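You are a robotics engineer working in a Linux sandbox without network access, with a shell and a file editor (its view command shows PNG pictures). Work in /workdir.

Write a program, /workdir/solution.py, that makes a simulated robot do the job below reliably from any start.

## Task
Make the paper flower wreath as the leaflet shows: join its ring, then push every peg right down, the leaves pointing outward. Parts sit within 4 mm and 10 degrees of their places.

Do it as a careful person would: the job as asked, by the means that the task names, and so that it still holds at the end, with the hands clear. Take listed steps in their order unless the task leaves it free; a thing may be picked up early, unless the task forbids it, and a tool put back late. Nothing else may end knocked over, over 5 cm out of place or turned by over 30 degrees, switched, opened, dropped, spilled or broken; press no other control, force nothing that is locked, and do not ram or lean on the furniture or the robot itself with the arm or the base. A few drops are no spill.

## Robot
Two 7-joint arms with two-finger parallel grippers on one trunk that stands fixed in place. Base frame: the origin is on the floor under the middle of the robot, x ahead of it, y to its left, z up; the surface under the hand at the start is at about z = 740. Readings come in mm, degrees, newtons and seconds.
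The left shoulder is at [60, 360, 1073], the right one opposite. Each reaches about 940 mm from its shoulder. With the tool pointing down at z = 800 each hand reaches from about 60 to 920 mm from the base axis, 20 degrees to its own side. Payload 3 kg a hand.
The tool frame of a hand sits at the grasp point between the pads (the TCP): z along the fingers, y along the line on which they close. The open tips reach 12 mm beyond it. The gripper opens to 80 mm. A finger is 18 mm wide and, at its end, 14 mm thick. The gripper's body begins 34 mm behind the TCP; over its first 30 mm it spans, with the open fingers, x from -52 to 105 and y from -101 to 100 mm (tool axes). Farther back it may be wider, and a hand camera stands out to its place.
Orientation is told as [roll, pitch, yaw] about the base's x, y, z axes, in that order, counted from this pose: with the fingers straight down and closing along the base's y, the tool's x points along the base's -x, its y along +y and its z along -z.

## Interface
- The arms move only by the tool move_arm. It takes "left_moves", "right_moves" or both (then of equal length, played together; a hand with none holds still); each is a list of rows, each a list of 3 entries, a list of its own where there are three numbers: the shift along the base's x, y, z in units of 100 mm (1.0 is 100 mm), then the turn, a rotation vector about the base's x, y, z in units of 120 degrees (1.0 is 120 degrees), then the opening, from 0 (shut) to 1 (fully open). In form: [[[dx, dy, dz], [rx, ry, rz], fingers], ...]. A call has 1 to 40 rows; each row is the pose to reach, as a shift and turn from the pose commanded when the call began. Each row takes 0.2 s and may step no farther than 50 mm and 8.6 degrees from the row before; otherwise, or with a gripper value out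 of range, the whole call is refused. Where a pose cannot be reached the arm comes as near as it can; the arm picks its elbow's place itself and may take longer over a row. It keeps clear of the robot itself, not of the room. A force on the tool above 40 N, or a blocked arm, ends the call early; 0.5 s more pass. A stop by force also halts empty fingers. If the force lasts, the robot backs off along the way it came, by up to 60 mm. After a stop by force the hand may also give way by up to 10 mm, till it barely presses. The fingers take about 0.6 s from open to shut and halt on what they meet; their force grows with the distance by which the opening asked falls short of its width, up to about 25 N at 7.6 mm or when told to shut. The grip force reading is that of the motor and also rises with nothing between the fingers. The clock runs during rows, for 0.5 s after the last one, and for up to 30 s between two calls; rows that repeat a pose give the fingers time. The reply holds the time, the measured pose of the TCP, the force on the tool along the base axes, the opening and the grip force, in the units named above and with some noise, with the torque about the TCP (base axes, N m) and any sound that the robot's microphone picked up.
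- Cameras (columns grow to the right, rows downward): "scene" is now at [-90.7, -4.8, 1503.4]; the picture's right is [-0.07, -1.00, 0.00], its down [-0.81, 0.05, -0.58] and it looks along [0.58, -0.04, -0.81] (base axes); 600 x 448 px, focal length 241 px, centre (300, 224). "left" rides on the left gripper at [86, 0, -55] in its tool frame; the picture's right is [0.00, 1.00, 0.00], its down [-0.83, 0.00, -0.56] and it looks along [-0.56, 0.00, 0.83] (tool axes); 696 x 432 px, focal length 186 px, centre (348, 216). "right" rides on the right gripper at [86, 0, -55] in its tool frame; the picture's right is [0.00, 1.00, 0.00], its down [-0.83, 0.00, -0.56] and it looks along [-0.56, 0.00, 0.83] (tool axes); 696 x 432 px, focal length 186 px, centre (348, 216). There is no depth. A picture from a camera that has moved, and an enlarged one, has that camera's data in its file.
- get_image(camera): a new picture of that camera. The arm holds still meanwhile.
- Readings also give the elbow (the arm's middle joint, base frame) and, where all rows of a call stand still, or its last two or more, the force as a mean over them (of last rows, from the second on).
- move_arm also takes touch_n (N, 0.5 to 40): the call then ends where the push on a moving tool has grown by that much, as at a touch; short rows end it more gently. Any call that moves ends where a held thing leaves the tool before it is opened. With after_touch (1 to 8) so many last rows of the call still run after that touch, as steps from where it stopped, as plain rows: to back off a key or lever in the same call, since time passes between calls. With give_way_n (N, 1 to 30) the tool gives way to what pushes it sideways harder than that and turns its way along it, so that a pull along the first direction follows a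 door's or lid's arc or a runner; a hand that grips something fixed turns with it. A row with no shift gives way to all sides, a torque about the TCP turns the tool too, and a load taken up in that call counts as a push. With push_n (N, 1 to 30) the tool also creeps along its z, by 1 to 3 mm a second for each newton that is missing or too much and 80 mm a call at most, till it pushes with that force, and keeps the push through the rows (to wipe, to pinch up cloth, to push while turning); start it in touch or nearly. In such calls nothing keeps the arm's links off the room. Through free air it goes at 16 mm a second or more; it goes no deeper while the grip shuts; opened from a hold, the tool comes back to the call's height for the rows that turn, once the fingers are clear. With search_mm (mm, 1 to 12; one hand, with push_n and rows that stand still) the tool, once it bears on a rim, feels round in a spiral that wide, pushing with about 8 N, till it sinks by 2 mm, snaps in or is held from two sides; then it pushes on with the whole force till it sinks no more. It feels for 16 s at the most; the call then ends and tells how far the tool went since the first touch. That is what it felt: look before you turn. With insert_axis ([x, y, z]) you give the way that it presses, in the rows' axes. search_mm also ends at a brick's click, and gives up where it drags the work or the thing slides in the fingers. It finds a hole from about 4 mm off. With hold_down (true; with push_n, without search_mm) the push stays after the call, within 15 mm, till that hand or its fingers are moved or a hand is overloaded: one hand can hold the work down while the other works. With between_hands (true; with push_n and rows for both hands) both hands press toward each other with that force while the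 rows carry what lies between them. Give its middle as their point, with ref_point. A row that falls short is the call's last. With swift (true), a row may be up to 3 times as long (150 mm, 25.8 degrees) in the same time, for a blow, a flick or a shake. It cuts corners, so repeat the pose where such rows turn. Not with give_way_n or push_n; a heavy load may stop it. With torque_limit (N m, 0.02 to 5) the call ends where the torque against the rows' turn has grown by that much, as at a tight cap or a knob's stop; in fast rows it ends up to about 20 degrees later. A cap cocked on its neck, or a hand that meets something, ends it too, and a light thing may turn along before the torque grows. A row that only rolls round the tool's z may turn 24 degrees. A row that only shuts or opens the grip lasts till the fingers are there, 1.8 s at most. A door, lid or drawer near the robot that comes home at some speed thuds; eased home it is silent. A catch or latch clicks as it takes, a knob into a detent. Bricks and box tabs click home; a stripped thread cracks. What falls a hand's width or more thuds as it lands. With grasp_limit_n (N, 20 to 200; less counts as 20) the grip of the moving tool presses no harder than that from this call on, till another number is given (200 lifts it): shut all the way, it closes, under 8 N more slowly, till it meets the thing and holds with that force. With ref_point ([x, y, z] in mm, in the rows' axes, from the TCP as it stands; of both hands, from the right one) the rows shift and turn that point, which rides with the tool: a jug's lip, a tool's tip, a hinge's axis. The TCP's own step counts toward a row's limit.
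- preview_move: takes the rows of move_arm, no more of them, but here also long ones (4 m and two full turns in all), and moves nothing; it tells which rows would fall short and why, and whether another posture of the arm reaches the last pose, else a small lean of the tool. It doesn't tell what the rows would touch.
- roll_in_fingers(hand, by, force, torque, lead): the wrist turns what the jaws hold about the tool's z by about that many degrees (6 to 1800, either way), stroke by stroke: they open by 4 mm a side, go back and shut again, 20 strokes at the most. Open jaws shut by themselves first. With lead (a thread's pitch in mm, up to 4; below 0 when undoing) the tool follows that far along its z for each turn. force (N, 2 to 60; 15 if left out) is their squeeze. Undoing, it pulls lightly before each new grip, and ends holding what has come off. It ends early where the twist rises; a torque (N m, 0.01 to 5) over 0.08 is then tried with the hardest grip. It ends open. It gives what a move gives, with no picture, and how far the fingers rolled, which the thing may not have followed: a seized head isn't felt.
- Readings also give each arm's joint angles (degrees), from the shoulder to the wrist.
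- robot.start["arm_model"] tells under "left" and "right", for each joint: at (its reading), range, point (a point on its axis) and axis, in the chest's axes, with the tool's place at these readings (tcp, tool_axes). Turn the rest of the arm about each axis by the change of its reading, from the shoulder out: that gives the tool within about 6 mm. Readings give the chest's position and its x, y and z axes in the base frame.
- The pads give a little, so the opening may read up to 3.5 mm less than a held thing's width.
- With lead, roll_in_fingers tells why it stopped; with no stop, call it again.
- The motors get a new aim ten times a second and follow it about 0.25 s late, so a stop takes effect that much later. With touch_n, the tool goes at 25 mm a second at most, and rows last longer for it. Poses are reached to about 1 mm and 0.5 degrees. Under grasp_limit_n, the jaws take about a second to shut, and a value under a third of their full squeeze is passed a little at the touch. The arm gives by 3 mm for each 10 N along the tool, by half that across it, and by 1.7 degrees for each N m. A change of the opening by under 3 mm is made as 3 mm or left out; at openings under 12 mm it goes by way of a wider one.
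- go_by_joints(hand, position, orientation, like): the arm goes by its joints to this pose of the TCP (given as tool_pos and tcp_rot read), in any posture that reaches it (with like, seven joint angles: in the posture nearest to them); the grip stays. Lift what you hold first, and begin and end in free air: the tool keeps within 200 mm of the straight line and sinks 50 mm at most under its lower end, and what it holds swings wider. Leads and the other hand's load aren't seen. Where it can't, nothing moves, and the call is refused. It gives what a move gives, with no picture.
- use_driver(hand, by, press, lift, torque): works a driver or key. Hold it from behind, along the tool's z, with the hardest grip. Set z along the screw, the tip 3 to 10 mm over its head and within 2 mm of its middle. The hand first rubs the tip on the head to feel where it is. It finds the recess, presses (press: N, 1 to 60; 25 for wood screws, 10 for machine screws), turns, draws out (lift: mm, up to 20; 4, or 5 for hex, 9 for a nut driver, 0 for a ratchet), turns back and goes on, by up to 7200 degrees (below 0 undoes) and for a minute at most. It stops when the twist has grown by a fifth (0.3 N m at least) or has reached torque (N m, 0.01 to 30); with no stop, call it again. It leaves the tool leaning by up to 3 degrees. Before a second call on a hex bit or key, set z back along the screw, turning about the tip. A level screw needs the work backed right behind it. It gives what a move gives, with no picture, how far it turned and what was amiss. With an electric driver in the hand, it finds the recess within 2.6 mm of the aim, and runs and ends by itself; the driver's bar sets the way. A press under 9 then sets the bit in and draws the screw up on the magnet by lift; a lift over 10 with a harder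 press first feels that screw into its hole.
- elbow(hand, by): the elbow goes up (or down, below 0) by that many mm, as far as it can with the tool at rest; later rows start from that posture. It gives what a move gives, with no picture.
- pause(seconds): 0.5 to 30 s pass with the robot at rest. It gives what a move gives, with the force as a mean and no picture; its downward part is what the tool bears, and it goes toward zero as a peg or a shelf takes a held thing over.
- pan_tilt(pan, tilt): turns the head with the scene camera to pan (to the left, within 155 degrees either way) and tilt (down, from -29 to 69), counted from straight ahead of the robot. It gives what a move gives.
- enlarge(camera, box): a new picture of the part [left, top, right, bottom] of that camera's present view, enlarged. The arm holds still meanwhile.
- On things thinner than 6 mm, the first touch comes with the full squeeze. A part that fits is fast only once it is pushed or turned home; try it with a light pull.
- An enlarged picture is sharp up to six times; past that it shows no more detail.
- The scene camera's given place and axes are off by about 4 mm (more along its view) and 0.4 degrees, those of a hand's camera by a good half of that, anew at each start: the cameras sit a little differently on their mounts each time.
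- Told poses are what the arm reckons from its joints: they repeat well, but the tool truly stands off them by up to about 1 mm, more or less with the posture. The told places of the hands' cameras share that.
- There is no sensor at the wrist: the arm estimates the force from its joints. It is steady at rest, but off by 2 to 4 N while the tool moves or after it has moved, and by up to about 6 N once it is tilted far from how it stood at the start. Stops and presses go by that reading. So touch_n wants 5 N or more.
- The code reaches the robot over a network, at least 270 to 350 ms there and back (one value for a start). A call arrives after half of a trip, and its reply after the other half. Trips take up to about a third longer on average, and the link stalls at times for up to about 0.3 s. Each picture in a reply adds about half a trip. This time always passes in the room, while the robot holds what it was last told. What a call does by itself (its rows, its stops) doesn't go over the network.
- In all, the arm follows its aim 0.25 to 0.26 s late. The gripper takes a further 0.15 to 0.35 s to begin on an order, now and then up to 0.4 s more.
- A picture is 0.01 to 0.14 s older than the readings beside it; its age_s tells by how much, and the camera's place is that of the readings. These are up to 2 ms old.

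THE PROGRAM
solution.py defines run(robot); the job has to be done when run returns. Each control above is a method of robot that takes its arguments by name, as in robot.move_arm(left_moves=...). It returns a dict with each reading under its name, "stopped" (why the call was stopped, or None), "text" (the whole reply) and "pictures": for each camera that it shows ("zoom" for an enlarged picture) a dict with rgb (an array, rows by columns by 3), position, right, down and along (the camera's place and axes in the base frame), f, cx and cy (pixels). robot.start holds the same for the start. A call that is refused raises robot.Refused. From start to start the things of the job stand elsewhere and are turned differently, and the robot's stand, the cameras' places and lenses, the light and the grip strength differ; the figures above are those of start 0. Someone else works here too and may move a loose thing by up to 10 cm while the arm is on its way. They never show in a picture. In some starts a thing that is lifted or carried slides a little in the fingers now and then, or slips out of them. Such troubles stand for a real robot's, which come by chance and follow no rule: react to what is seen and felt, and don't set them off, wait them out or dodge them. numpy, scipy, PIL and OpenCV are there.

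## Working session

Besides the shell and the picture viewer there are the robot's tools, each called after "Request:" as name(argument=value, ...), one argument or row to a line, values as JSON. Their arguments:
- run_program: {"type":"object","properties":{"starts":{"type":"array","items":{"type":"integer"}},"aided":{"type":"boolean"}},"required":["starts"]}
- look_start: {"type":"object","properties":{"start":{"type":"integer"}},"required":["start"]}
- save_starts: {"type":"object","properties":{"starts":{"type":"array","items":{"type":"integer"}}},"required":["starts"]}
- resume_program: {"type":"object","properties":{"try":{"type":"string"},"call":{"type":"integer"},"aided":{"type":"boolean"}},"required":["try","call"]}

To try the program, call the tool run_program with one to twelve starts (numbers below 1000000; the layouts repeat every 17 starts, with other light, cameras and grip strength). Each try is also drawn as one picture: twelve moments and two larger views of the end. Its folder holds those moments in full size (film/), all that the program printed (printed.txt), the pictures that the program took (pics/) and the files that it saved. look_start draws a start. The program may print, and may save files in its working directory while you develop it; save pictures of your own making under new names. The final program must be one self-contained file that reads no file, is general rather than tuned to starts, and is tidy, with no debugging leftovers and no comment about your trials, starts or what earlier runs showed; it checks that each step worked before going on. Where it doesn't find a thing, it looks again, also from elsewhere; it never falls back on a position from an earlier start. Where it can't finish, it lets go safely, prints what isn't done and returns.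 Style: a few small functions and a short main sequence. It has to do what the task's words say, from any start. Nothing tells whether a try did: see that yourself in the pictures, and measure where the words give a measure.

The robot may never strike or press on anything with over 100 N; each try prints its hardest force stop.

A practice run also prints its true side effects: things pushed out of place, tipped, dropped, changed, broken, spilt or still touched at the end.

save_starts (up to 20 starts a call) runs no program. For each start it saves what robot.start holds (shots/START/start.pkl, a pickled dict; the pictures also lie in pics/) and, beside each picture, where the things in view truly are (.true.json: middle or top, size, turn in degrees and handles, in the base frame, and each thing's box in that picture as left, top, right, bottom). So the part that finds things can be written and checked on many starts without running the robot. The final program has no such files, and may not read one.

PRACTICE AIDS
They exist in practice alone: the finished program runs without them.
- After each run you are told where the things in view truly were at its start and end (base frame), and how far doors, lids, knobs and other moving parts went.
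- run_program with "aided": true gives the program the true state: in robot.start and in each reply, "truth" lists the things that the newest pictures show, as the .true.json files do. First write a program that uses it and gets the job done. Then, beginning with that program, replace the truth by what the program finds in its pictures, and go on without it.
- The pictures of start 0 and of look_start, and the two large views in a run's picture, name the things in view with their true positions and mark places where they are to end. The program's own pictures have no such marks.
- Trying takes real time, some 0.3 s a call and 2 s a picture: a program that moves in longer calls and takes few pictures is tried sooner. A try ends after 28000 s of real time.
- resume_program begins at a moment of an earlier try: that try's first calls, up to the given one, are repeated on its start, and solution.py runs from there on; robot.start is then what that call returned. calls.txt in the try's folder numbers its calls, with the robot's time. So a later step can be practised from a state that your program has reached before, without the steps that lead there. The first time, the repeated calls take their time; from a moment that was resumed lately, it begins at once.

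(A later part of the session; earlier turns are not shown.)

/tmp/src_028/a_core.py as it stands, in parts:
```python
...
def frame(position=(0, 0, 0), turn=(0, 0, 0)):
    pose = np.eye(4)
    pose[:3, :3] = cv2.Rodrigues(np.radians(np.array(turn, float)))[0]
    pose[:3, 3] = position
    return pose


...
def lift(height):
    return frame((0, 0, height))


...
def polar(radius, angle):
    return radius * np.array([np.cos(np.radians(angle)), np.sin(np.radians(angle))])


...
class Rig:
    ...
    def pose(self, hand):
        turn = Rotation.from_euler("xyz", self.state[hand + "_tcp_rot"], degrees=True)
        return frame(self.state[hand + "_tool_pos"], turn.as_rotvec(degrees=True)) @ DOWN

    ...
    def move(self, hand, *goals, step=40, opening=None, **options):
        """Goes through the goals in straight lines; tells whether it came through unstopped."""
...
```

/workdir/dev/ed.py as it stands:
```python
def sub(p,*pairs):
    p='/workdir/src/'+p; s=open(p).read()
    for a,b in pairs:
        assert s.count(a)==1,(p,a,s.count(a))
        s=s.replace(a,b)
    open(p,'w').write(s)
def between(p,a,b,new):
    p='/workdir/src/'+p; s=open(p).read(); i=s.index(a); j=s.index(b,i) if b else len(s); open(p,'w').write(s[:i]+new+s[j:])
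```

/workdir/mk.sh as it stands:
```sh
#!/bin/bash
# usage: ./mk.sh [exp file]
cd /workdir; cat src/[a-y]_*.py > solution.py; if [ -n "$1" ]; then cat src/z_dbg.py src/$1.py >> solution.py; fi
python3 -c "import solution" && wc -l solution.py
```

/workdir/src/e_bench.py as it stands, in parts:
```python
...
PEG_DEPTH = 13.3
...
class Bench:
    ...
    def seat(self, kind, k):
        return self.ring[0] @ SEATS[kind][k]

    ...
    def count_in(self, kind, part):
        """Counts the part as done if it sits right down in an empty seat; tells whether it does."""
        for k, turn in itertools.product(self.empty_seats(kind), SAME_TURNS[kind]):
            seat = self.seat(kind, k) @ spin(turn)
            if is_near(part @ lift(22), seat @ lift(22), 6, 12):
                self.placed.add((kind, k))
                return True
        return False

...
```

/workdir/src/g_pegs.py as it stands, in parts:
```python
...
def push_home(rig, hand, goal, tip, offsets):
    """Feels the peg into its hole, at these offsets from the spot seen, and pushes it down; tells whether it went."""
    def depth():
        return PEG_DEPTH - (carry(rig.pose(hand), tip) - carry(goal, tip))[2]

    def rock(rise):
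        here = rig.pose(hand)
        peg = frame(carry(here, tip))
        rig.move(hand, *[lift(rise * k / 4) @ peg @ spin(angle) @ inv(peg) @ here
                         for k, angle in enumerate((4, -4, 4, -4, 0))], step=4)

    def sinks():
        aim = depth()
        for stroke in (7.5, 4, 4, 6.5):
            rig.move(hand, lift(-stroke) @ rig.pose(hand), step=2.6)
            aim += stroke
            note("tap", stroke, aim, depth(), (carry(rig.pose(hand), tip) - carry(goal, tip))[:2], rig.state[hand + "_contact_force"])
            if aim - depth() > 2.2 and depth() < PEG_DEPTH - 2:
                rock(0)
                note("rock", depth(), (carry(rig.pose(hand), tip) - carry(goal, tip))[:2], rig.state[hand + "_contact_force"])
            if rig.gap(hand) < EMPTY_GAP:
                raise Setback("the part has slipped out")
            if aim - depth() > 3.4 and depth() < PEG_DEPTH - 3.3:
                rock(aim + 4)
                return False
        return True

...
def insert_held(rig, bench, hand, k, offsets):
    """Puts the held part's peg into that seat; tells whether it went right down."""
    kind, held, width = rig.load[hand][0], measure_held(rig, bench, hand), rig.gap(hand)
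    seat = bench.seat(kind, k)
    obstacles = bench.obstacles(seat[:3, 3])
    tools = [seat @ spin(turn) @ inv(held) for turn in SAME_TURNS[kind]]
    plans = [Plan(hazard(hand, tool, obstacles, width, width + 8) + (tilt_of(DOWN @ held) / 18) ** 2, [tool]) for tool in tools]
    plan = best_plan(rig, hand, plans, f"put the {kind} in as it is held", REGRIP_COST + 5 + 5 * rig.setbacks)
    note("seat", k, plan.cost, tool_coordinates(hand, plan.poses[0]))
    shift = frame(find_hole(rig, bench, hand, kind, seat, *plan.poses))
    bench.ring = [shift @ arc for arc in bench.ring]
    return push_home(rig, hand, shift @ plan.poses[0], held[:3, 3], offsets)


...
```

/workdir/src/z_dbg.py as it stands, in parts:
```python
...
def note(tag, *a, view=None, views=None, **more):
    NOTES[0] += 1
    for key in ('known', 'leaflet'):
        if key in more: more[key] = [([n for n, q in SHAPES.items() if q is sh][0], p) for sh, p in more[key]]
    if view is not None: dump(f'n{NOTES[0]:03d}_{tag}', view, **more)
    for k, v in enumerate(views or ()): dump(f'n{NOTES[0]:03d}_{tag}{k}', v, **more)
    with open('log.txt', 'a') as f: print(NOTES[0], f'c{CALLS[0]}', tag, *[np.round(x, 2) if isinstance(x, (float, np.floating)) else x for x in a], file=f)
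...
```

```bash
cd /workdir && cat dev/show.py | head -50; grep -h "held bow" runs/033_*/log.txt runs/028_*/log.txt | cut -c1-100
```

```text
import sys; A=sys.argv[1:]
exec(open('/workdir/dev/ld.py').read())
ims=[]; cls='-c' in A; A=[a for a in A if a!='-c']
for a in A:
    if 'start' in a: run=a; continue
    V,d=loadnote(run,a)
    for c in ((0,1) if cls else (0,)):
      for k,v in enumerate(V):
        if 'part' in d: im=overlay(v,SHAPES[d['kind']],d['part'],170,c,1.3)
        elif 'held' in d: im=overlay(v,SHAPES[d['kind']],frame((d['x'][6],0,0))@d['tools'][k]@nudged(d['held'],d['x'],(0,0,13)),150,c,1.8)
        else:
            im=np.uint8((v.rgb*300).clip(0,255))
            if 'hole' in d: cv2.drawMarker(im,tuple(map(int,v.project(d['hole']))),(255,0,0),0,15,1)
        ims.append(cv2.resize(im[::-1,::-1],(300,300*im.shape[0]//im.shape[1]),interpolation=cv2.INTER_AREA))
sheet(ims,6,'/tmp/m.png')
241 c954 held bow 589.84 [-0.09  0.7   0.52  0.68 -0.22 -1.09 -0.09]
229 c908 held bow 554.18 [-0.43 -1.06  1.12 -1.21 -0.03  0.21  0.73]
233 c951 held bow 703.88 [-0.4  -1.5   0.98 -2.63  0.14  0.07 -0.91]
239 c945 held bow 461.78 [-0.65 -1.06 -0.66  5.84 -0.05  1.31  0.06]
246 c973 held bow 664.93 [-0.86  0.4  -2.69 -2.67  0.98 -0.7   0.28]
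243 c937 held bow 727.67 [ 0.07  0.49  0.01  0.86  0.46 -0.51  0.93]
227 c910 held bow 500.77 [ 0.58 -0.12  1.1  -0.28 -1.59  0.16 -0.2 ]
218 c842 held bow 515.57 [-0.32 -1.1   0.19 -1.08 -0.19 -1.01  0.73]
235 c924 held bow 602.31 [ 0.38  0.13 -0.72  0.59 -0.48 -0.18  0.71]
219 c860 held bow 504.41 [ 0.12 -0.3   0.79  0.98 -0.14  0.49  0.47]
245 c965 held bow 546.44 [-0.94 -0.48  0.3  -0.37  1.67  0.33  1.02]
215 c865 held bow 603.22 [-1.34  0.02 -2.02  0.06  0.11  0.2   0.37]
248 c970 held bow 541.26 [-0.55 -0.79 -0.97  3.77 -0.18  0.35  0.74]
229 c901 held bow 560.9 [-0.68 -0.72  0.24  0.48  1.72 -0.11  0.15]
279 c1107 held bow 526.87 [-0.55  0.15 -0.19  0.49 -0.18 -0.51 -0.11]
254 c919 held bow 502.5 [ 0.61 -0.24  0.61 -0.77 -1.19 -0.49  0.05]
257 c1026 held bow 529.69 [ 0.44 -0.15 -0.36 -0.37 -2.24  0.92  0.95]
225 c890 held bow 601.7 [-0.64  0.07 -0.66 -0.76  0.79 -0.43  0.33]
286 c1098 held bow 539.1 [ 0.28 -0.29 -0.69  0.51  0.3   0.15  1.13]
226 c909 held bow 494.62 [-0.56 -0.61 -0.14 -0.92  0.19  0.31  0.34]
```

View /tmp/m.png

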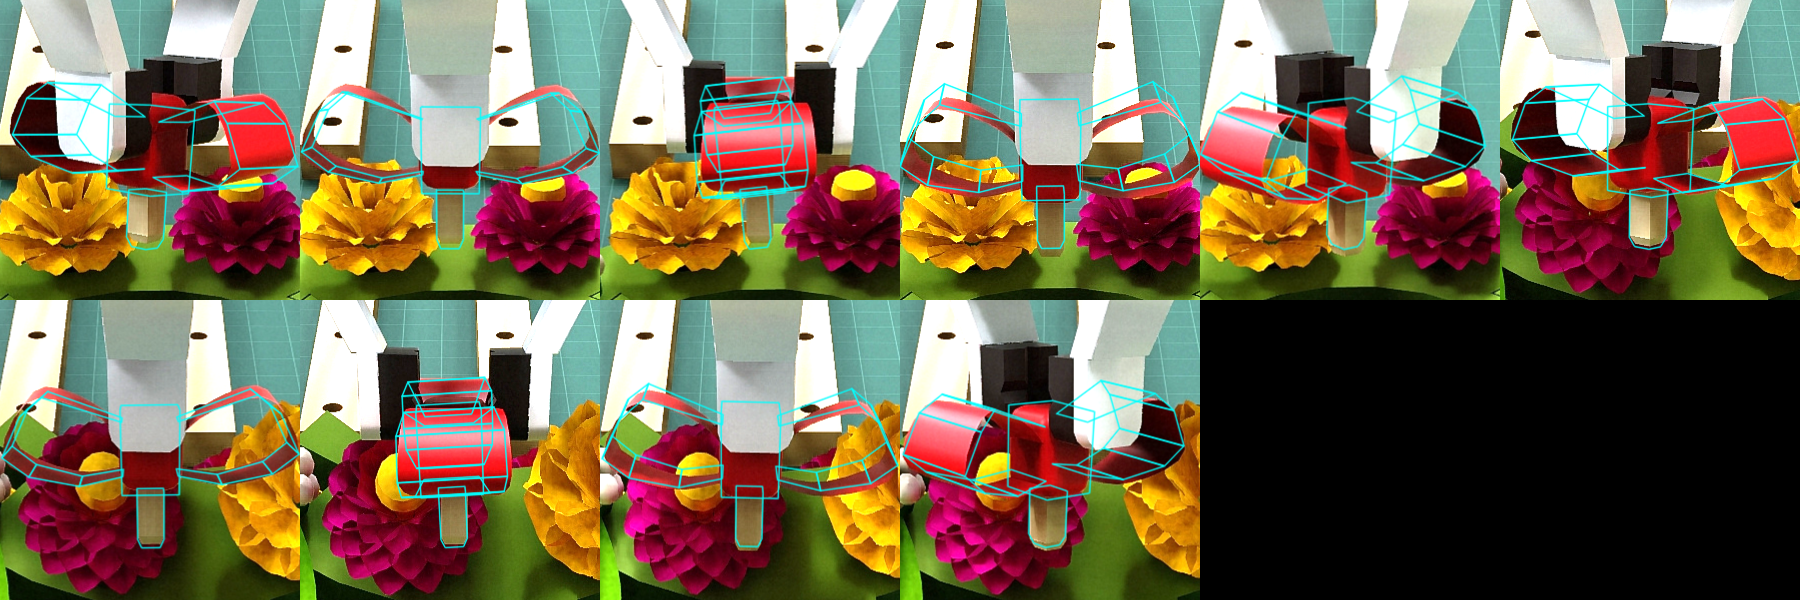

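```bash
cd /workdir && cat > /tmp/st.py <<'E'
import glob,re,numpy as np,collections
np.set_printoptions(precision=2,suppress=True,linewidth=200)
chk=collections.defaultdict(list); mid=collections.defaultdict(list); n=0
for f in sorted(glob.glob('runs/02[4-8]_*/log.txt')+glob.glob('runs/033_*/log.txt')):
    L=[l.split(None,2) for l in open(f)]; kind=None; seq=[]
    def flush():
        global seq,n
        if seq:
            n+=1
            taps=[s for s in seq if s[0]=='tap']
            if len(taps)<4 or len(seq)>4: print(f[5:17],kind,' '.join(f"{s[0][0]}:{s[1]:.1f}/{s[2]:.1f}/{s[3]:.0f}" for s in seq))
            else: mid[kind].append([x for s in taps for x in s[1:]])
        seq=[]
    for _,c,r in L:
        nums=[float(x) for x in re.findall(r'-?\d+\.?\d*(?:e-?\d+)?',r)]
        if r.startswith('held'): flush(); kind=r.split()[1]
        elif r.startswith('tap') and kind and len(nums)==8:
            if nums[0]==7.5: flush()
            seq.append(('tap',nums[1],nums[2],nums[-1]))
        elif r.startswith('rock'): seq.append(('rock',0,nums[0],nums[-1]))
        elif r.startswith('check'): flush(); chk[kind].append(nums)
    flush()
print(n)
for k in mid: a=np.array(mid[k]); print(k,len(a),a.mean(0),'\n   sd',a.std(0), '\n min', a.min(0))
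for k in chk: a=np.array(chk[k]); print(k,len(a),'z',np.percentile(a[:,2],[0,1,5,50,95,99,100]),'xy',np.percentile(np.hypot(a[:,0],a[:,1]),[50,95,99,100]))
E
python3 /tmp/st.py
```

```text
028_start18/ sprig t:5.0/0.6/12 r:0.0/1.3/10
028_start18/ sprig t:4.7/1.4/9 r:0.0/1.4/7 t:8.7/1.4/17 r:0.0/1.7/17
028_start18/ sprig t:5.0/1.4/8 r:0.0/1.3/8
028_start18/ sprig t:4.8/1.6/9 r:0.0/1.6/9 t:8.8/1.7/18 r:0.0/1.7/16
028_start18/ sprig t:4.6/1.4/9 r:0.0/1.5/9 t:8.6/1.5/19 r:0.0/2.4/14
028_start18/ sprig t:4.0/2.5/6 t:8.1/3.2/14 r:0.0/3.4/14
028_start18/ sprig t:3.6/2.2/5 t:7.7/2.5/12 r:0.0/3.4/14
028_start18/ sprig t:4.3/-1.3/17 r:0.0/-1.4/15
028_start18/ sprig t:4.5/-1.4/16 r:0.0/-1.4/15
028_start18/ sprig t:4.6/-2.0/17 r:0.0/-1.9/15
028_start18/ sprig t:4.8/-1.5/16 r:0.0/-1.5/16
028_start18/ sprig t:4.8/-1.3/12 r:0.0/-0.8/13
028_start18/ sprig t:4.5/-0.3/14 r:0.0/0.2/12
028_start18/ sprig t:4.9/-0.1/10 r:0.0/-0.1/11
028_start19/ sprig t:5.1/1.4/9 r:0.0/2.8/7 t:9.1/3.2/14 r:0.0/5.2/9
028_start19/ sprig t:4.4/4.4/1 t:8.4/5.2/9 r:0.0/6.2/6 t:12.4/6.4/12 r:0.0/8.3/9
028_start19/ sprig t:5.2/3.2/3 t:9.2/4.2/11 r:0.0/4.7/10
028_start19/ sprig t:4.5/4.8/2 t:8.5/5.0/9 r:0.0/5.7/8 t:12.5/6.0/16 r:0.0/7.2/11
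028_start19/ sprig t:4.6/4.4/0 t:8.6/4.8/9 r:0.0/5.0/10
028_start19/ sprig t:5.0/4.5/2 t:8.9/5.9/6 r:0.0/6.2/5 t:12.9/6.8/13 r:0.0/7.0/9
028_start19/ sprig t:4.5/4.5/1 t:8.6/5.8/6 r:0.0/6.2/5 t:12.6/7.5/10 r:0.0/9.1/6
028_start19/ sprig t:4.2/4.9/1 t:8.2/7.4/3 t:12.2/9.6/6 r:0.0/12.1/1 t:18.8/12.3/18
028_start19/ sprig t:4.6/4.3/3 t:8.6/6.8/7 t:12.6/9.0/10 r:0.0/11.8/4 t:19.1/12.3/20
028_start19/ zinnia t:4.0/4.2/0 t:8.0/8.2/0 t:12.0/8.7/10 r:0.0/8.8/9 t:18.5/9.2/22 r:0.0/10.3/22
028_start31/ sprig t:4.2/-0.1/7 r:0.0/0.1/9
028_start31/ sprig t:4.5/1.4/8 r:0.0/2.1/4 t:8.5/2.5/12 r:0.0/5.4/8 t:12.5/6.0/13 r:0.0/8.3/11
028_start31/ sprig t:4.8/-0.0/11 r:0.0/-0.0/9
028_start31/ sprig t:4.5/0.4/10 r:0.0/0.4/10
028_start31/ sprig t:4.0/-0.0/9 r:0.0/-0.0/7
028_start31/ sprig t:5.0/0.1/10 r:0.0/0.4/9
028_start31/ sprig t:4.5/-0.0/7 r:0.0/4.5/1 t:8.5/5.6/5 r:0.0/7.4/4 t:12.5/8.0/9 r:0.0/9.9/7 t:19.0/11.0/17 r:0.0/13.2/12
028_start31/ sprig t:3.9/-0.1/10 r:0.0/0.2/8
028_start31/ sprig t:4.1/0.5/9 r:0.0/0.9/10 t:8.1/1.3/15 r:0.0/2.0/14
028_start31/ sprig t:3.9/1.0/9 r:0.0/1.1/9 t:7.9/1.1/16 r:0.0/2.1/14
028_start31/ sprig t:4.7/2.5/4 r:0.0/2.6/5 t:8.7/3.2/12 r:0.0/4.2/8
028_start31/ sprig t:4.6/2.2/6 r:0.0/2.5/4 t:8.6/2.9/14 r:0.0/3.3/12
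028_start31/ sprig t:4.7/1.8/8 r:0.0/3.9/3 t:8.7/4.3/10 r:0.0/5.0/8
028_start31/ sprig t:4.2/2.2/5 t:8.2/2.5/13 r:0.0/2.6/13
028_start31/ bow t:4.0/4.1/3 t:8.0/8.5/1 t:12.0/10.6/3 t:18.5/10.9/16 r:0.0/10.9/13
028_start33/ marigold t:4.4/1.8/5 r:0.0/4.3/-0 t:8.4/8.1/-1 t:12.4/12.0/0 t:18.9/13.0/11
028_start33/ marigold t:3.9/1.6/4 r:0.0/4.3/-2 t:7.9/8.0/-1 t:11.9/11.8/-0 t:18.4/12.8/11
033_start300 sprig t:4.1/-0.3/12 r:0.0/-0.1/11
033_start300 marigold t:4.7/3.8/1 t:8.7/8.6/2 t:12.7/9.6/6 r:0.0/9.6/8 t:19.2/9.9/20 r:0.0/10.1/17
033_start300 marigold t:4.8/3.8/4 t:8.8/3.9/11 r:0.0/4.1/11
033_start300 marigold t:4.5/3.5/4 t:8.4/3.6/14 r:0.0/4.3/13
033_start301 zinnia t:4.6/4.4/0 t:8.6/5.8/7 r:0.0/6.8/5 t:12.6/7.3/11 r:0.0/8.1/10
033_start303 sprig t:4.8/3.6/2 t:8.8/6.9/6 t:12.8/9.0/10 r:0.0/11.8/4 t:19.3/12.2/16
033_start303 bow t:4.9/5.4/2 t:8.9/7.7/4 t:12.9/9.3/9 r:0.0/9.3/7
033_start304 sprig t:4.1/3.0/3 t:8.1/5.8/8 r:0.0/8.2/1 t:12.1/9.6/8 r:0.0/12.1/0 t:18.6/12.3/15
033_start304 sprig t:4.7/4.9/0 t:8.7/7.7/0 t:12.7/10.3/3 r:0.0/12.6/-1 t:19.2/13.7/12
033_start304 sprig t:4.5/4.5/1 t:8.5/6.8/4 t:12.5/9.9/6 r:0.0/11.4/1 t:19.0/13.8/13
033_start305 sprig t:4.2/0.8/10 r:0.0/0.8/9
033_start307 zinnia t:4.5/3.6/-0 t:8.5/5.8/-1 r:0.0/5.7/-1 t:12.5/9.3/-0 r:0.0/9.3/-0 t:19.0/12.6/0
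033_start310 bow t:5.0/5.4/1 t:9.0/8.9/1 t:13.0/10.5/6 r:0.0/10.6/5 t:19.5/10.6/16 r:0.0/10.6/15
297
sprig 73 [ 4.5   4.45  0.85  8.5   8.36  0.6  12.5  12.03  1.53 19.   13.15 14.12] 
   sd [0.33 0.51 1.34 0.33 0.36 1.1  0.33 0.43 1.61 0.33 0.57 2.6 ] 
 min [ 3.6   1.86 -1.2   7.6   7.47 -1.7  11.6  10.9  -2.1  18.1  11.8   9.  ]
zinnia 78 [ 4.56  4.59  0.75  8.56  8.46  0.66 12.56 12.25  1.31 19.06 12.75 15.45] 
   sd [0.34 0.4  1.11 0.34 0.39 1.15 0.34 0.34 1.85 0.34 0.49 2.42] 
 min [ 3.64  3.57 -2.1   7.64  7.74 -2.7  11.64 11.61 -3.   18.14 11.7  10.5 ]
marigold 76 [ 4.4   4.43  0.76  8.4   8.42  0.79 12.4  12.16  1.19 18.9  12.65 15.41] 
   sd [0.33 0.36 1.3  0.33 0.32 1.3  0.33 0.32 1.56 0.33 0.48 2.65] 
 min [ 3.57  3.7  -2.2   7.57  7.56 -2.2  11.57 11.56 -2.5  18.07 11.79  9.  ]
bow 16 [ 4.57  4.53  0.86  8.57  8.45  0.72 12.57 12.3   1.04 19.07 12.88 12.69] 
   sd [0.34 0.42 1.55 0.34 0.28 1.41 0.34 0.44 1.56 0.34 0.56 2.76] 
 min [ 3.99  3.77 -2.3   7.99  7.77 -2.3  11.99 11.34 -2.8  18.49 11.65  5.2 ]
sprig 80 z [0.62 0.62 0.69 1.65 2.87 3.16 3.38] xy [1.32 2.4  2.67 2.77]
zinnia 80 z [-1.11 -1.09 -1.01 -0.58  0.12  0.68  0.88] xy [0.39 0.92 1.04 1.11]
marigold 79 z [-0.58 -0.55 -0.43  0.21  1.34  1.52  1.54] xy [0.44 1.29 1.38 1.49]
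bow 18 z [-0.26 -0.26 -0.25  0.45  1.    1.21  1.26] xy [0.96 1.92 1.99 2.01]
```

```bash
cd /workdir && grep -n -B8 -A32 "tap 6.5 19.2 9.9\|tap 6.5 19.1[0-9] 9.[89]" runs/033_start300/log.txt | cut -c1-150 | head -60; grep -n -B5 -A14 "tap 4 8.5 5.8\|tap 4 8.4[0-9] 5.[78]\|tap 4 8.5[0-9] 5.[78]" runs/033_start307/log.txt | cut -c1-150 | head -30
```

```text
166-166 c658 gap 45.2 21.9 [0.5, 1.0, 1.9]
167-167 c674 held marigold 702.73 [-1.45 -0.22  1.55 -0.81  0.57  0.   -0.57]
168-168 c675 seat 0 2.21 [592.72   5.17 785.39 -70.46   0.52  -0.96]
169-169 c678 hole 0.47 [0.  0.6 0. ]
170-170 c686 tap 7.5 4.69 3.79 [ 0.04 -0.14] [0.4, 1.1, 1.3]
171-171 c687 tap 4 8.69 8.59 [-0.06  0.16] [0.1, 1.0, 1.6]
172-172 c688 tap 4 12.69 9.59 [-0.16 -0.24] [-1.3, 1.6, 5.9]
173-173 c689 rock 9.59 [-0.05 -0.25] [-2.5, 2.5, 8.1]
174:174 c690 tap 6.5 19.19 9.89 [ 0.32 -0.49] [-6.8, 5.4, 19.5]
175-175 c691 rock 10.09 [ 0.65 -0.8 ] [-4.8, 3.7, 17.2]
176-176 c700 fit_ring 307 [ 0.89  0.71 -0.44 -0.76]
177-177 c700 part left marigold 2008.48 [593.74   6.53 753.42   0.     0.     0.  ] 0.0
178-178 c700 check [  0.08  -0.11  -0.28   0.     0.   -19.  ]
179-179 c705 survey 0 mar[452. 263.] mar[335.  56.] mar[341. 254.] bow[536. 338.]
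180-180 c712 part left marigold 2233.11 [339.83  54.02 748.19   0.     0.     0.  ] 0.0
181-181 c713 grasp 2.96 [339.83  54.02 781.19   0.     0.    -0.  ] [ 0.  0. 33.  0. -0.  0.] 46
182-182 c716 still 1603.95 [0.23 0.26]
183-183 c718 gap 44.7 21.8 [0.8, 0.5, 2.0]
184-184 c732 held marigold 521.87 [-0.69 -0.62  0.98  2.76 -0.31  0.   -0.15]
185-185 c733 seat 2 2.86 [ 422.59  -52.22  785.28 -236.2     1.45   -2.35]
186-186 c737 hole 0.47 [-1.7 -1.5  0. ]
187-187 c746 tap 7.5 4.79 3.79 [-0.48  0.13] [1.4, 0.0, 3.8]
188-188 c747 tap 4 8.79 3.89 [-0.42  0.  ] [-0.2, 1.6, 11.3]
189-189 c748 rock 4.09 [ 0.26 -0.38] [-1.2, 2.9, 11.1]
190-190 c762 held marigold 773.67 [ 1.61  0.15 -8.5  -2.23 -0.91  0.   -0.59]
191-191 c763 seat 2 0.14 [422.24 -52.52 793.83 -56.17   0.55   1.02]
192-192 c766 hole 0.47 [-0.1  1.6  0. ]
193-193 c775 tap 7.5 4.33 4.33 [-0.21  0.17] [-0.2, -0.2, 1.8]
194-194 c776 tap 4 8.33 8.43 [ 0.02 -0.28] [0.0, -0.4, 1.4]
195-195 c777 tap 4 12.33 12.13 [-0.08  0.12] [-0.1, -0.6, 1.0]
196-196 c778 tap 6.5 18.83 12.53 [ 0.12 -0.38] [-3.4, 3.6, 14.7]
197-197 c787 fit_ring 265 [ 0.51 -0.24  0.11 -0.3 ]
198-198 c787 part left marigold 2033.81 [422.84 -51.84 753.54   0.     0.     0.  ] 0.0
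199-199 c787 check [ -0.06  -0.23  -0.16   0.     0.   160.89]
200-200 c792 survey 0 mar[341. 254.] mar[452. 263.] bow[536. 338.]
201-201 c799 part left marigold 2299.76 [454.52 262.88 749.47   0.     0.     0.  ] 0.0
202-202 c800 grasp 2.8 [454.52 262.88 782.47   0.     0.    -0.  ] [ 0.  0. 33.  0. -0.  0.] 46
203-203 c803 still 1625.33 [0.34 0.04]
204-204 c805 gap 45.8 21.4 [0.0, 0.5, 1.8]
205-205 c819 held marigold 747.21 [-0.8  -0.21  0.77 -0.29 -0.02 -0.   -0.4 ]
206-206 c820 seat 1 1.54 [ 477.74   61.88  786.05 -161.09   -0.27    0.21]
157-157 c604 gap 45.8 18.1 [1.1, -1.8, 0.9]
158-158 c617 held zinnia 718.66 [ 0.92  0.74  1.31  3.41 -1.39  0.    0.44]
159-159 c618 seat 3 6.55 [ 423.52 -108.98  788.67  189.78    7.72  -32.19]
160-160 c621 hole 0.46 [1. 1. 0.]
161-161 c629 tap 7.5 4.47 3.57 [-0.24  0.17] [-0.8, -2.0, -0.4]
162:162 c630 tap 4 8.47 5.77 [0.04 0.05] [-0.5, -1.9, -0.8]
163-163 c631 rock 5.67 [0.04 0.05] [-0.6, -1.9, -0.9]
164-164 c632 tap 4 12.47 9.27 [0.34 0.05] [-0.6, -1.4, -0.3]
165-165 c633 rock 9.27 [0.34 0.05] [-0.6, -1.3, -0.4]
166-166 c634 tap 6.5 18.97 12.57 [0.35 0.64] [0.3, -1.3, 0.1]
167-167 c645 fit_ring 453 [ 0.01  0.38 -0.06 -0.53]
168-168 c645 part right zinnia 1393.46 [ 425.9  -106.49  752.87    0.      0.      0.  ] 0.0
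169-169 c645 check [ -0.62  -0.31  -0.83   0.     0.   109.47]
170-170 c650 survey 0 mar[441. 167.] mar[321. 263.] mar[348. 167.] mar[399. 263.] bow[483. 338.]
171-171 c657 part left marigold 2344.06 [442.28 166.13 748.57   0.     0.     0.  ] 0.0
172-172 c658 grasp 2.01 [442.28 166.13 781.57  15.     0.    -0.  ] [ 0.  0. 33.  0. -0. 15.] 46
173-173 c661 still 1613.92 [-0.73  0.29]
174-174 c663 gap 46.3 18.3 [1.0, -0.7, 3.6]
175-175 c678 held marigold 713.39 [ 0.47 -0.87  2.41 -1.29 -0.56  0.    0.31]
176-176 c679 seat 1 3.29 [ 424.03   61.12  784.32 -159.47   -1.55   -0.7 ]
```

```bash
cd /workdir && python3 - <<'E'
exec(open('dev/ed.py').read())
sub('g_pegs.py',
('''    """Feels the peg into its hole, at these offsets from the spot seen, and pushes it down; tells whether it went."""
''','''    """Feels the peg into its hole, at these offsets from the spot seen, and pushes it down; tells whether it went in.

    A peg that binds once it is well in is never drawn back, as it would lift the ring.
    """
'''),
('''            rig.move(hand, lift(-stroke) @ rig.pose(hand), step=2.6)
''','''            stroke = min(stroke, 8 + depth() - aim)
            rig.move(hand, lift(-stroke) @ rig.pose(hand), step=2.6)
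'''),
('depth() < PEG_DEPTH - 3.3:','depth() < 5:'),
('tells whether it went right down."""','tells whether it went in."""'))
sub('e_bench.py',('seat @ lift(22), 6, 12):','seat @ lift(22), 6, 12) and part[2, 3] < seat[2, 3] + 4:'))
E
cat > src/exp8.py <<'E'
# fault injection: the first measurement of each held part is off by a tilt about the peg's tip
import os
_rng = np.random.default_rng(int(abs(hash(os.getcwd())) % 100000))
_measure, _count = measure_held, set()
def measure_held(rig, bench, hand):
    held = _measure(rig, bench, hand)
    key = len(bench.placed)
    if key in _count: return held
    _count.add(key)
    turn = polar(_rng.uniform(6, 14), _rng.uniform(0, 360))
    note("TILT", turn)
    return held @ frame(turn=(*turn, 0))
E
./mk.sh exp8
```

```text
1450 solution.py
```

Request:
run_program(
  starts=[303,300,304,310],
)

```text
start 303: the program ran to its end; ended at 1365 s after 827 calls; force stops 0; side effects: none; picture: runs/034_start303/film.png
truly, at the start (base frame, mm): wreath arc middle [425.0, -169.0, 758.0], turned -90.0 degrees; wreath arc middle [500.0, -169.0, 758.0], turned -90.0 degrees; wreath arc middle [575.0, -169.0, 758.0], turned -90.0 degrees; leaf sprig middle [644.0, 503.0, 760.0], turned 62.0 degrees; leaf sprig middle [758.0, 380.0, 749.0], turned -2.0 degrees; leaf sprig middle [712.0, -61.0, 753.0], turned 125.0 degrees; leaf sprig middle [697.0, -245.0, 758.0], turned 85.0 degrees; paper zinnia middle [425.0, 490.0, 772.0], turned -90.0 degrees; paper marigold middle [425.0, 412.0, 772.0], turned -90.0 degrees; paper zinnia middle [503.0, 490.0, 772.0], turned -90.0 degrees; paper marigold middle [460.0, 275.0, 771.0], turned -38.0 degrees; paper zinnia middle [506.0, 45.0, 771.0], turned 146.0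 degrees; paper marigold middle [503.0, 412.0, 772.0], turned -90.0 degrees; paper zinnia middle [581.0, 412.0, 772.0], turned -90.0 degrees; paper marigold middle [612.0, 345.0, 766.0], turned -29.0 degrees; ribbon bow middle [581.0, 490.0, 767.0], turned -90.0 degrees
truly, at the end (base frame, mm): wreath arc middle [549.0, 50.0, 758.0], turned 180.0 degrees; wreath arc middle [477.0, 132.0, 758.0], turned 90.0 degrees; wreath arc middle [559.0, 205.0, 758.0], turned 0.0 degrees; leaf sprig middle [470.0, 212.0, 769.0], turned 135.0 degrees; leaf sprig middle [641.0, 179.0, 787.0], turned -7.0 degrees; leaf sprig middle [517.0, 65.0, 781.0], turned -83.0 degrees; leaf sprig middle [469.0, 43.0, 769.0], turned -135.0 degrees; paper zinnia middle [425.0, 490.0, 772.0], turned -90.0 degrees; paper marigold middle [425.0, 412.0, 772.0], turned -90.0 degrees; paper zinnia middle [475.0, -76.0, 771.0], turned 75.0 degrees; paper marigold middle [460.0, 275.0, 771.0], turned -38.0 degrees; paper zinnia middle [585.0, 213.0, 776.0], turned 145.0 degrees; paper marigold middle [503.0, 412.0, 772.0], turned -90.0 degrees; paper zinnia middle [470.0, 158.0, 776.0], turned -67.0 degrees; paper marigold middle [612.0, 345.0, 766.0], turned -29.0 degrees; ribbon bow middle [581.0, 490.0, 767.0], turned -90.0 degrees
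Trying again: the hole for the zinnia is not in sight.
Trying again: the sprig has moved.
Trying again: the sprig has moved.
Trying again: the sprig has moved.
Trying again: the sprig has moved.
Trying again: the sprig has moved.
Trying again: the sprig has moved.
Trying again: the sprig has moved.
Not in place: sprig, zinnia, zinnia, marigold, marigold, marigold, marigold, bow

start 300: the program ran to its end; ended at 1633 s after 945 calls; force stops 0; side effects: none; picture: runs/034_start300/film.png
truly, at the start (base frame, mm): wreath arc middle [376.0, -319.0, 758.0], turned -90.0 degrees; wreath arc middle [451.0, -319.0, 758.0], turned -90.0 degrees; wreath arc middle [526.0, -319.0, 758.0], turned -90.0 degrees; leaf sprig middle [706.0, 311.0, 749.0], turned 47.0 degrees; leaf sprig middle [653.0, 172.0, 758.0], turned 90.0 degrees; leaf sprig middle [636.0, -176.0, 758.0], turned 134.0 degrees; leaf sprig middle [622.0, -380.0, 765.0], turned -90.0 degrees; paper zinnia middle [347.0, 333.0, 771.0], turned -150.0 degrees; paper marigold middle [345.0, 254.0, 771.0], turned -121.0 degrees; paper zinnia middle [453.0, 340.0, 772.0], turned -90.0 degrees; paper marigold middle [338.0, 54.0, 771.0], turned 13.0 degrees; paper zinnia middle [347.0, -38.0, 771.0], turned 56.0 degrees; paper marigold middle [453.0, 262.0, 772.0], turned -90.0 degrees; paper zinnia middle [531.0, 262.0, 772.0], turned -90.0 degrees; paper marigold middle [425.0, 80.0, 771.0], turned 99.0 degrees; ribbon bow middle [531.0, 340.0, 767.0], turned -90.0 degrees
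truly, at the end (base frame, mm): wreath arc middle [433.0, -21.0, 758.0], turned 92.0 degrees; wreath arc middle [508.0, -100.0, 758.0], turned -179.0 degrees; wreath arc middle [512.0, 54.0, 758.0], turned 1.0 degrees; leaf sprig middle [423.0, 60.0, 769.0], turned 136.0 degrees; leaf sprig middle [592.0, 64.0, 769.0], turned 47.0 degrees; leaf sprig middle [597.0, -105.0, 771.0], turned -44.0 degrees; leaf sprig middle [429.0, -110.0, 770.0], turned -133.0 degrees; paper zinnia middle [482.0, -108.0, 776.0], turned -112.0 degrees; paper marigold middle [544.0, -106.0, 776.0], turned -6.0 degrees; paper zinnia middle [596.0, -51.0, 776.0], turned -70.0 degrees; paper marigold middle [477.0, 60.0, 776.0], turned 38.0 degrees; paper zinnia middle [425.0, 5.0, 776.0], turned 122.0 degrees; paper marigold middle [427.0, -56.0, 776.0], turned 23.0 degrees; paper zinnia middle [538.0, 62.0, 776.0], turned 39.0 degrees; paper marigold middle [594.0, 10.0, 776.0], turned 84.0 degrees; ribbon bow middle [645.0, -19.0, 771.0], turned 92.0 degrees
Trying again: the fingers met something beside the arc.
The wreath is done.

start 304: the program ran to its end; ended at 951 s after 582 calls; force stops 0; side effects: none; picture: runs/034_start304/film.png
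truly, at the start (base frame, mm): wreath arc middle [375.0, -220.0, 758.0], turned -90.0 degrees; wreath arc middle [450.0, -220.0, 758.0], turned -90.0 degrees; wreath arc middle [525.0, -220.0, 758.0], turned -90.0 degrees; leaf sprig middle [667.0, 422.0, 758.0], turned -86.0 degrees; leaf sprig middle [617.0, 324.0, 764.0], turned 3.0 degrees; leaf sprig middle [662.0, -173.0, 754.0], turned 43.0 degrees; leaf sprig middle [622.0, -280.0, 765.0], turned -90.0 degrees; paper zinnia middle [375.0, 440.0, 772.0], turned -90.0 degrees; paper marigold middle [375.0, 362.0, 772.0], turned -90.0 degrees; paper zinnia middle [453.0, 440.0, 772.0], turned -90.0 degrees; paper marigold middle [373.0, 150.0, 771.0], turned 169.0 degrees; paper zinnia middle [397.0, 67.0, 771.0], turned 155.0 degrees; paper marigold middle [453.0, 362.0, 772.0], turned -90.0 degrees; paper zinnia middle [531.0, 362.0, 772.0], turned -90.0 degrees; paper marigold middle [416.0, 250.0, 771.0], turned -24.0 degrees; ribbon bow middle [562.0, 437.0, 759.0], turned -86.0 degrees
truly, at the end (base frame, mm): wreath arc middle [518.0, 136.0, 772.0], turned 57.0 degrees; wreath arc middle [627.0, 154.0, 777.0], turned -32.0 degrees; wreath arc middle [644.0, 45.0, 758.0], turned -122.0 degrees; leaf sprig middle [667.0, 422.0, 758.0], turned -86.0 degrees; leaf sprig middle [439.0, -215.0, 758.0], turned -95.0 degrees; leaf sprig middle [517.0, -158.0, 758.0], turned -35.0 degrees; leaf sprig middle [622.0, -280.0, 765.0], turned -90.0 degrees; paper zinnia middle [375.0, 440.0, 772.0], turned -90.0 degrees; paper marigold middle [375.0, 362.0, 772.0], turned -90.0 degrees; paper zinnia middle [453.0, 440.0, 772.0], turned -90.0 degrees; paper marigold middle [408.0, -106.0, 766.0], turned -94.0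 degrees; paper zinnia middle [614.0, 245.0, 771.0], turned 80.0 degrees; paper marigold middle [453.0, 362.0, 772.0], turned -90.0 degrees; paper zinnia middle [531.0, 362.0, 772.0], turned -90.0 degrees; paper marigold middle [408.0, 251.0, 766.0], turned -159.0 degrees; ribbon bow middle [562.0, 437.0, 759.0], turned -86.0 degrees
Trying again: the sprig does not sit right.
Trying again: no way to put the sprig in as it is held.
Trying again: the hole for the sprig is not in sight.
Trying again: the sprig is not where it was.
Trying again: the sprig has moved.
Trying again: the sprig is not where it was.
Trying again: the sprig has moved.
Trying again: the sprig has moved.
Not in place: sprig, sprig, sprig, zinnia, zinnia, zinnia, zinnia, marigold, marigold, marigold, marigold, bow

start 310: the program ran to its end; ended at 1943 s after 1184 calls; force stops 1, the hardest at 57 N; side effects: none; picture: runs/034_start310/film.png
truly, at the start (base frame, mm): wreath arc middle [426.0, -269.0, 758.0], turned -90.0 degrees; wreath arc middle [501.0, -269.0, 758.0], turned -90.0 degrees; wreath arc middle [576.0, -269.0, 758.0], turned -90.0 degrees; leaf sprig middle [707.0, 415.0, 764.0], turned 160.0 degrees; leaf sprig middle [712.0, 285.0, 755.0], turned 58.0 degrees; leaf sprig middle [677.0, -159.0, 760.0], turned 162.0 degrees; leaf sprig middle [672.0, -330.0, 765.0], turned -90.0 degrees; paper zinnia middle [425.0, 390.0, 772.0], turned -90.0 degrees; paper marigold middle [425.0, 312.0, 772.0], turned -90.0 degrees; paper zinnia middle [503.0, 390.0, 772.0], turned -90.0 degrees; paper marigold middle [389.0, 222.0, 771.0], turned -66.0 degrees; paper zinnia middle [469.0, 200.0, 771.0], turned 78.0 degrees; paper marigold middle [503.0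, 312.0, 772.0], turned -90.0 degrees; paper zinnia middle [404.0, 89.0, 771.0], turned -157.0 degrees; paper marigold middle [581.0, 234.0, 772.0], turned -90.0 degrees; ribbon bow middle [607.0, 386.0, 765.0], turned -159.0 degrees
truly, at the end (base frame, mm): wreath arc middle [534.0, -46.0, 758.0], turned -175.0 degrees; wreath arc middle [454.0, 31.0, 758.0], turned 95.0 degrees; wreath arc middle [530.0, 112.0, 758.0], turned 5.0 degrees; leaf sprig middle [441.0, 110.0, 770.0], turned 140.0 degrees; leaf sprig middle [622.0, 103.0, 802.0], turned -14.0 degrees; leaf sprig middle [483.0, 25.0, 793.0], turned -104.0 degrees; leaf sprig middle [455.0, -59.0, 771.0], turned -130.0 degrees; paper zinnia middle [509.0, -55.0, 776.0], turned 58.0 degrees; paper marigold middle [571.0, -50.0, 776.0], turned -62.0 degrees; paper zinnia middle [523.0, 45.0, 804.0], turned -113.0 degrees; paper marigold middle [450.0, -6.0, 776.0], turned -129.0 degrees; paper zinnia middle [555.0, 122.0, 776.0], turned -132.0 degrees; paper marigold middle [577.0, 74.0, 806.0], turned 156.0 degrees; paper zinnia middle [444.0, 57.0, 776.0], turned 67.0 degrees; paper marigold middle [494.0, 116.0, 776.0], turned 113.0 degrees; ribbon bow middle [486.0, -178.0, 766.0], turned -180.0 degrees
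Trying again: the right hand did not get to [575. 108. 791.].
Trying again: the hole for the bow is not in sight.
Trying again: the left hand did not get to [492.  19. 829.].
Trying again: the fingers met something beside the sprig.
Trying again: the sprig has moved.
Trying again: the fingers missed the sprig.
Trying again: the left hand did not get to [573.  87. 828.].
Trying again: the sprig has moved.
Trying again: the sprig has moved.
Not in place: sprig, zinnia, zinnia, marigold, bow
```

```bash
cd /workdir; cat > /tmp/st2.py <<'E'
import glob,re,sys
for f in sorted(glob.glob(f'runs/{sys.argv[1]}_*/log.txt')):
    print(f); on=False
    for l in open(f):
        n,c,r=l.split(None,2); nums=[float(x) for x in re.findall(r'-?\d+\.?\d*(?:e-?\d+)?',r)]
        if r.startswith('held'): print(f"\n{n} {r.split()[1][:3]} s{nums[0]:.0f} z{nums[3]:.0f} r{nums[4]:.0f},{nums[5]:.0f}",end=' '); on=True
        elif r.startswith('TILT'): print(f"T{nums[0]:.0f},{nums[1]:.0f}",end=' ')
        elif r.startswith('hole'): print(f"H{nums[0]:.2f}({nums[1]:.0f},{nums[2]:.0f})",end=' ')
        elif r.startswith('tap') and len(nums)==8: print(f"{nums[1]:.0f}/{nums[2]:.1f}/{nums[-1]:.0f}",end=' ')
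        elif r.startswith('rock'): print(f"r{nums[0]:.1f}",end=' ')
        elif r.startswith('check'): print(f"CHK z{nums[2]:.1f} t{(nums[3]**2+nums[4]**2)**.5:.0f}",end=' ')
        elif r.startswith('SETBACK') and on: print('SB',r[8:32].strip(),end=' ')
    print()
E
python3 /tmp/st2.py 034 | cut -c1-200
```

```text
runs/034_start300/log.txt

48 spr s492 z0 r-0,0 T-2,12 H0.48(1,0) 4/2.5/3 8/3.1/9 r6.1 12/6.8/11 r9.5 17/10.6/14 r13.6 CHK z0.8 t5 
67 spr s457 z1 r2,-1 T10,4 H0.47(0,1) 4/4.0/2 8/7.1/5 12/9.4/9 r10.7 18/12.4/15 CHK z1.0 t2 
84 spr s544 z-0 r-5,-1 T-5,-5 H0.47(-2,-2) 5/4.2/-0 9/7.9/-1 13/10.6/5 19/13.2/13 CHK z2.6 t4 
100 spr s428 z1 r2,0 T-7,10 H0.49(2,2) 5/4.3/2 9/6.2/8 r8.4 13/9.1/10 r10.7 19/12.2/19 CHK z1.4 t2 
118 zin s613 z1 r-2,1 T12,-8 H0.45(-1,-1) 5/4.2/1 9/7.6/4 13/8.6/11 r9.2 17/10.5/16 r11.8 CHK z-0.8 t0 
136 zin s557 z1 r-0,-1 T-7,-6 H0.46(1,1) 4/4.7/2 8/8.0/2 12/9.9/8 r10.9 19/11.8/18 CHK z-0.8 t0 
153 zin s548 z1 r1,0 T-1,-13 H0.47(0,0) 4/4.8/2 8/6.7/6 12/7.7/12 r9.2 17/9.7/17 r11.4 CHK z-0.7 t0 
171 zin s574 z-3 r-0,0 T3,12 H0.47(-1,0) 4/4.3/1 8/7.0/4 12/8.0/11 r9.2 17/9.7/17 r12.2 CHK z-0.3 t0 
189 mar s717 z2 r2,-2 T-10,-0 H0.47(0,0) 5/4.8/2 9/7.1/4 13/9.0/10 r10.4 18/11.4/16 CHK z-0.1 t0 
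206 mar s723 z2 r0,-1 T8,-9 H0.46(-1,0) 5/5.4/3 9/6.9/8 13/7.9/13 r9.0 17/9.7/20 r12.1 CHK z-0.3 t0 
224 mar s727 z1 r-0,-0 T11,-5 H0.46(-0,-0) 5/5.3/2 9/7.3/5 13/8.6/12 r9.5 18/10.1/16 r11.8 CHK z-0.3 t0 
242 mar s739 z1 r0,2 T-12,3 H0.47(0,1) 4/4.0/2 8/6.1/5 12/7.2/10 r8.2 16/9.5/16 r11.0 CHK z0.3 t0 
260 bow s595 z1 r0,-1 T-1,-12 H0.49(-0,0) 5/5.2/0 9/6.1/5 r6.7 13/7.4/10 r8.3 16/8.8/13 r9.8 CHK z0.7 t2 
runs/034_start303/log.txt

46 spr s421 z1 r2,1 T11,1 H0.49(-0,-1) 5/-0.7/8 r4.5 9/6.4/5 r6.8 13/7.2/10 r8.6 17/9.3/14 r11.7 CHK z1.0 t1 
66 spr s456 z1 r0,1 T-5,-11 H0.48(-0,0) 5/4.1/1 9/5.0/7 r6.0 13/6.5/14 r8.1 16/8.5/15 r10.6 CHK z1.2 t1 
85 spr s332 z1 r0,-3 T9,-11 H0.46(-0,-1) 5/4.6/-1 9/5.7/8 r6.5 13/7.4/15 r8.2 16/8.7/18 r9.8 CHK z1.5 t1 
104 spr s386 z1 r-0,0 T-11,3 H0.48(0,-0) 4/4.9/0 8/6.1/5 r7.2 12/7.8/10 r9.0 17/9.5/15 r11.0 CHK z2.1 t4 
123 zin s535 z3 r1,-0 T-11,-0 H0.45(1,-0) 4/4.8/-0 8/7.2/3 12/8.7/10 r9.9 18/11.7/13 CHK z-0.9 t0 
140 zin s570 z2 r-1,-0 T8,11 H0.44(-1,2) 4/4.6/2 8/7.5/6 12/8.4/13 r9.5 18/10.1/21 r12.4 CHK z-1.1 t0 
158 zin s577 z1 r-0,1 T8,-9 H0.45(1,-1) 4/1.5/6 r2.6 8/2.9/14 r3.9 
166 zin s473 z-5 r0,-3 H0.24(-13,2) SB the hole for the zinnia SB the sprig has moved None SB the sprig has moved None SB the sprig has moved None SB the sprig has moved None SB the sprig has moved No
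runs/034_start304/log.txt

56 spr s468 z-0 r0,-0 T-6,9 H0.49(-0,1) 4/4.6/1 8/8.7/3 12/10.4/10 18/12.0/20 CHK z0.7 t2 
72 spr s501 z-0 r2,-0 T-4,-11 H0.49(0,-1) 5/4.7/-1 9/6.0/3 r6.6 13/7.0/8 r8.6 17/9.4/12 r12.4 CHK z4.5 t6 SB the sprig does not sit r 
93 spr s162 z5 r9,1 SB no way to put the sprig 
101 spr s484 z-1 r-4,-4 H0.00(15,2) SB the hole for the sprig i SB the sprig is not where i SB the sprig has moved None SB the sprig is not where i SB the sprig has moved None SB the sprig has moved N
runs/034_start310/log.txt

48 spr s484 z-1 r1,-1 T4,-5 H0.49(0,0) 5/3.5/2 9/5.0/6 r7.5 13/7.8/9 r9.8 18/10.6/14 r12.9 CHK z1.3 t4 
67 spr s431 z1 r-0,1 T-3,-5 H0.48(-1,-0) 5/4.9/1 9/7.0/4 13/8.2/11 r10.2 18/12.5/12 CHK z0.9 t3 
84 spr s517 z0 r-5,-4 T7,10 H0.48(-2,-0) 4/3.9/1 8/8.3/2 12/10.1/7 r11.3 19/14.3/13 CHK z1.8 t2 
101 spr s422 z0 r2,-2 T-9,-10 H0.48(-1,0) 5/4.3/1 9/5.6/5 r6.5 13/7.7/11 r9.5 18/11.0/12 r13.0 CHK z3.6 t4 
120 zin s516 z1 r1,-0 T-4,-11 H0.46(-0,-0) 4/4.1/1 8/6.7/5 12/8.0/11 r9.6 18/12.3/13 CHK z-0.6 t0 
137 zin s510 z3 r-1,-1 T-6,2 H0.45(0,0) 5/4.2/1 9/8.5/1 13/11.8/3 19/12.0/16 CHK z-0.6 t0 
153 zin s542 z1 r-0,-0 T6,-8 H0.46(-0,0) 4/4.0/2 8/7.6/3 12/8.9/8 r10.4 18/12.7/13 CHK z-0.7 t0 
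170 zin s548 z1 r-0,1 T1,7 H0.45(-2,-1) 4/4.7/-0 8/8.3/0 12/10.5/4 18/12.6/13 CHK z-0.8 t0 
186 mar s702 z2 r1,-1 T-9,3 H0.46(0,0) 5/4.9/1 9/7.6/2 13/9.1/9 r10.2 18/11.6/13 CHK z-0.0 t0 
203 mar s699 z3 r-1,0 T10,3 H0.46(0,-1) 4/3.8/1 8/7.9/3 12/8.7/9 r9.6 18/10.8/15 r13.3 CHK z-0.1 t0 
221 mar s705 z1 r1,-0 T-13,-2 H0.47(0,0) 4/3.9/1 8/5.9/5 12/7.4/10 r8.8 17/10.3/14 r12.2 CHK z0.3 t0 
239 mar s719 z1 r1,-0 T-13,5 H0.46(0,-0) 4/4.3/1 8/6.1/5 12/7.2/11 r8.5 17/9.0/14 r10.9 CHK z-0.4 t0 
257 bow s547 z-3 r0,-2 T4,12 H0.48(-0,0) 4/2.3/3 8/3.4/8 r4.5 
264 bow s741 z-2 r-4,-11 H0.02(13,-14) SB the hole for the bow is SB the left hand did not ge SB the fingers met somethin SB the sprig has moved None SB the fingers missed the s SB the left hand did n
```

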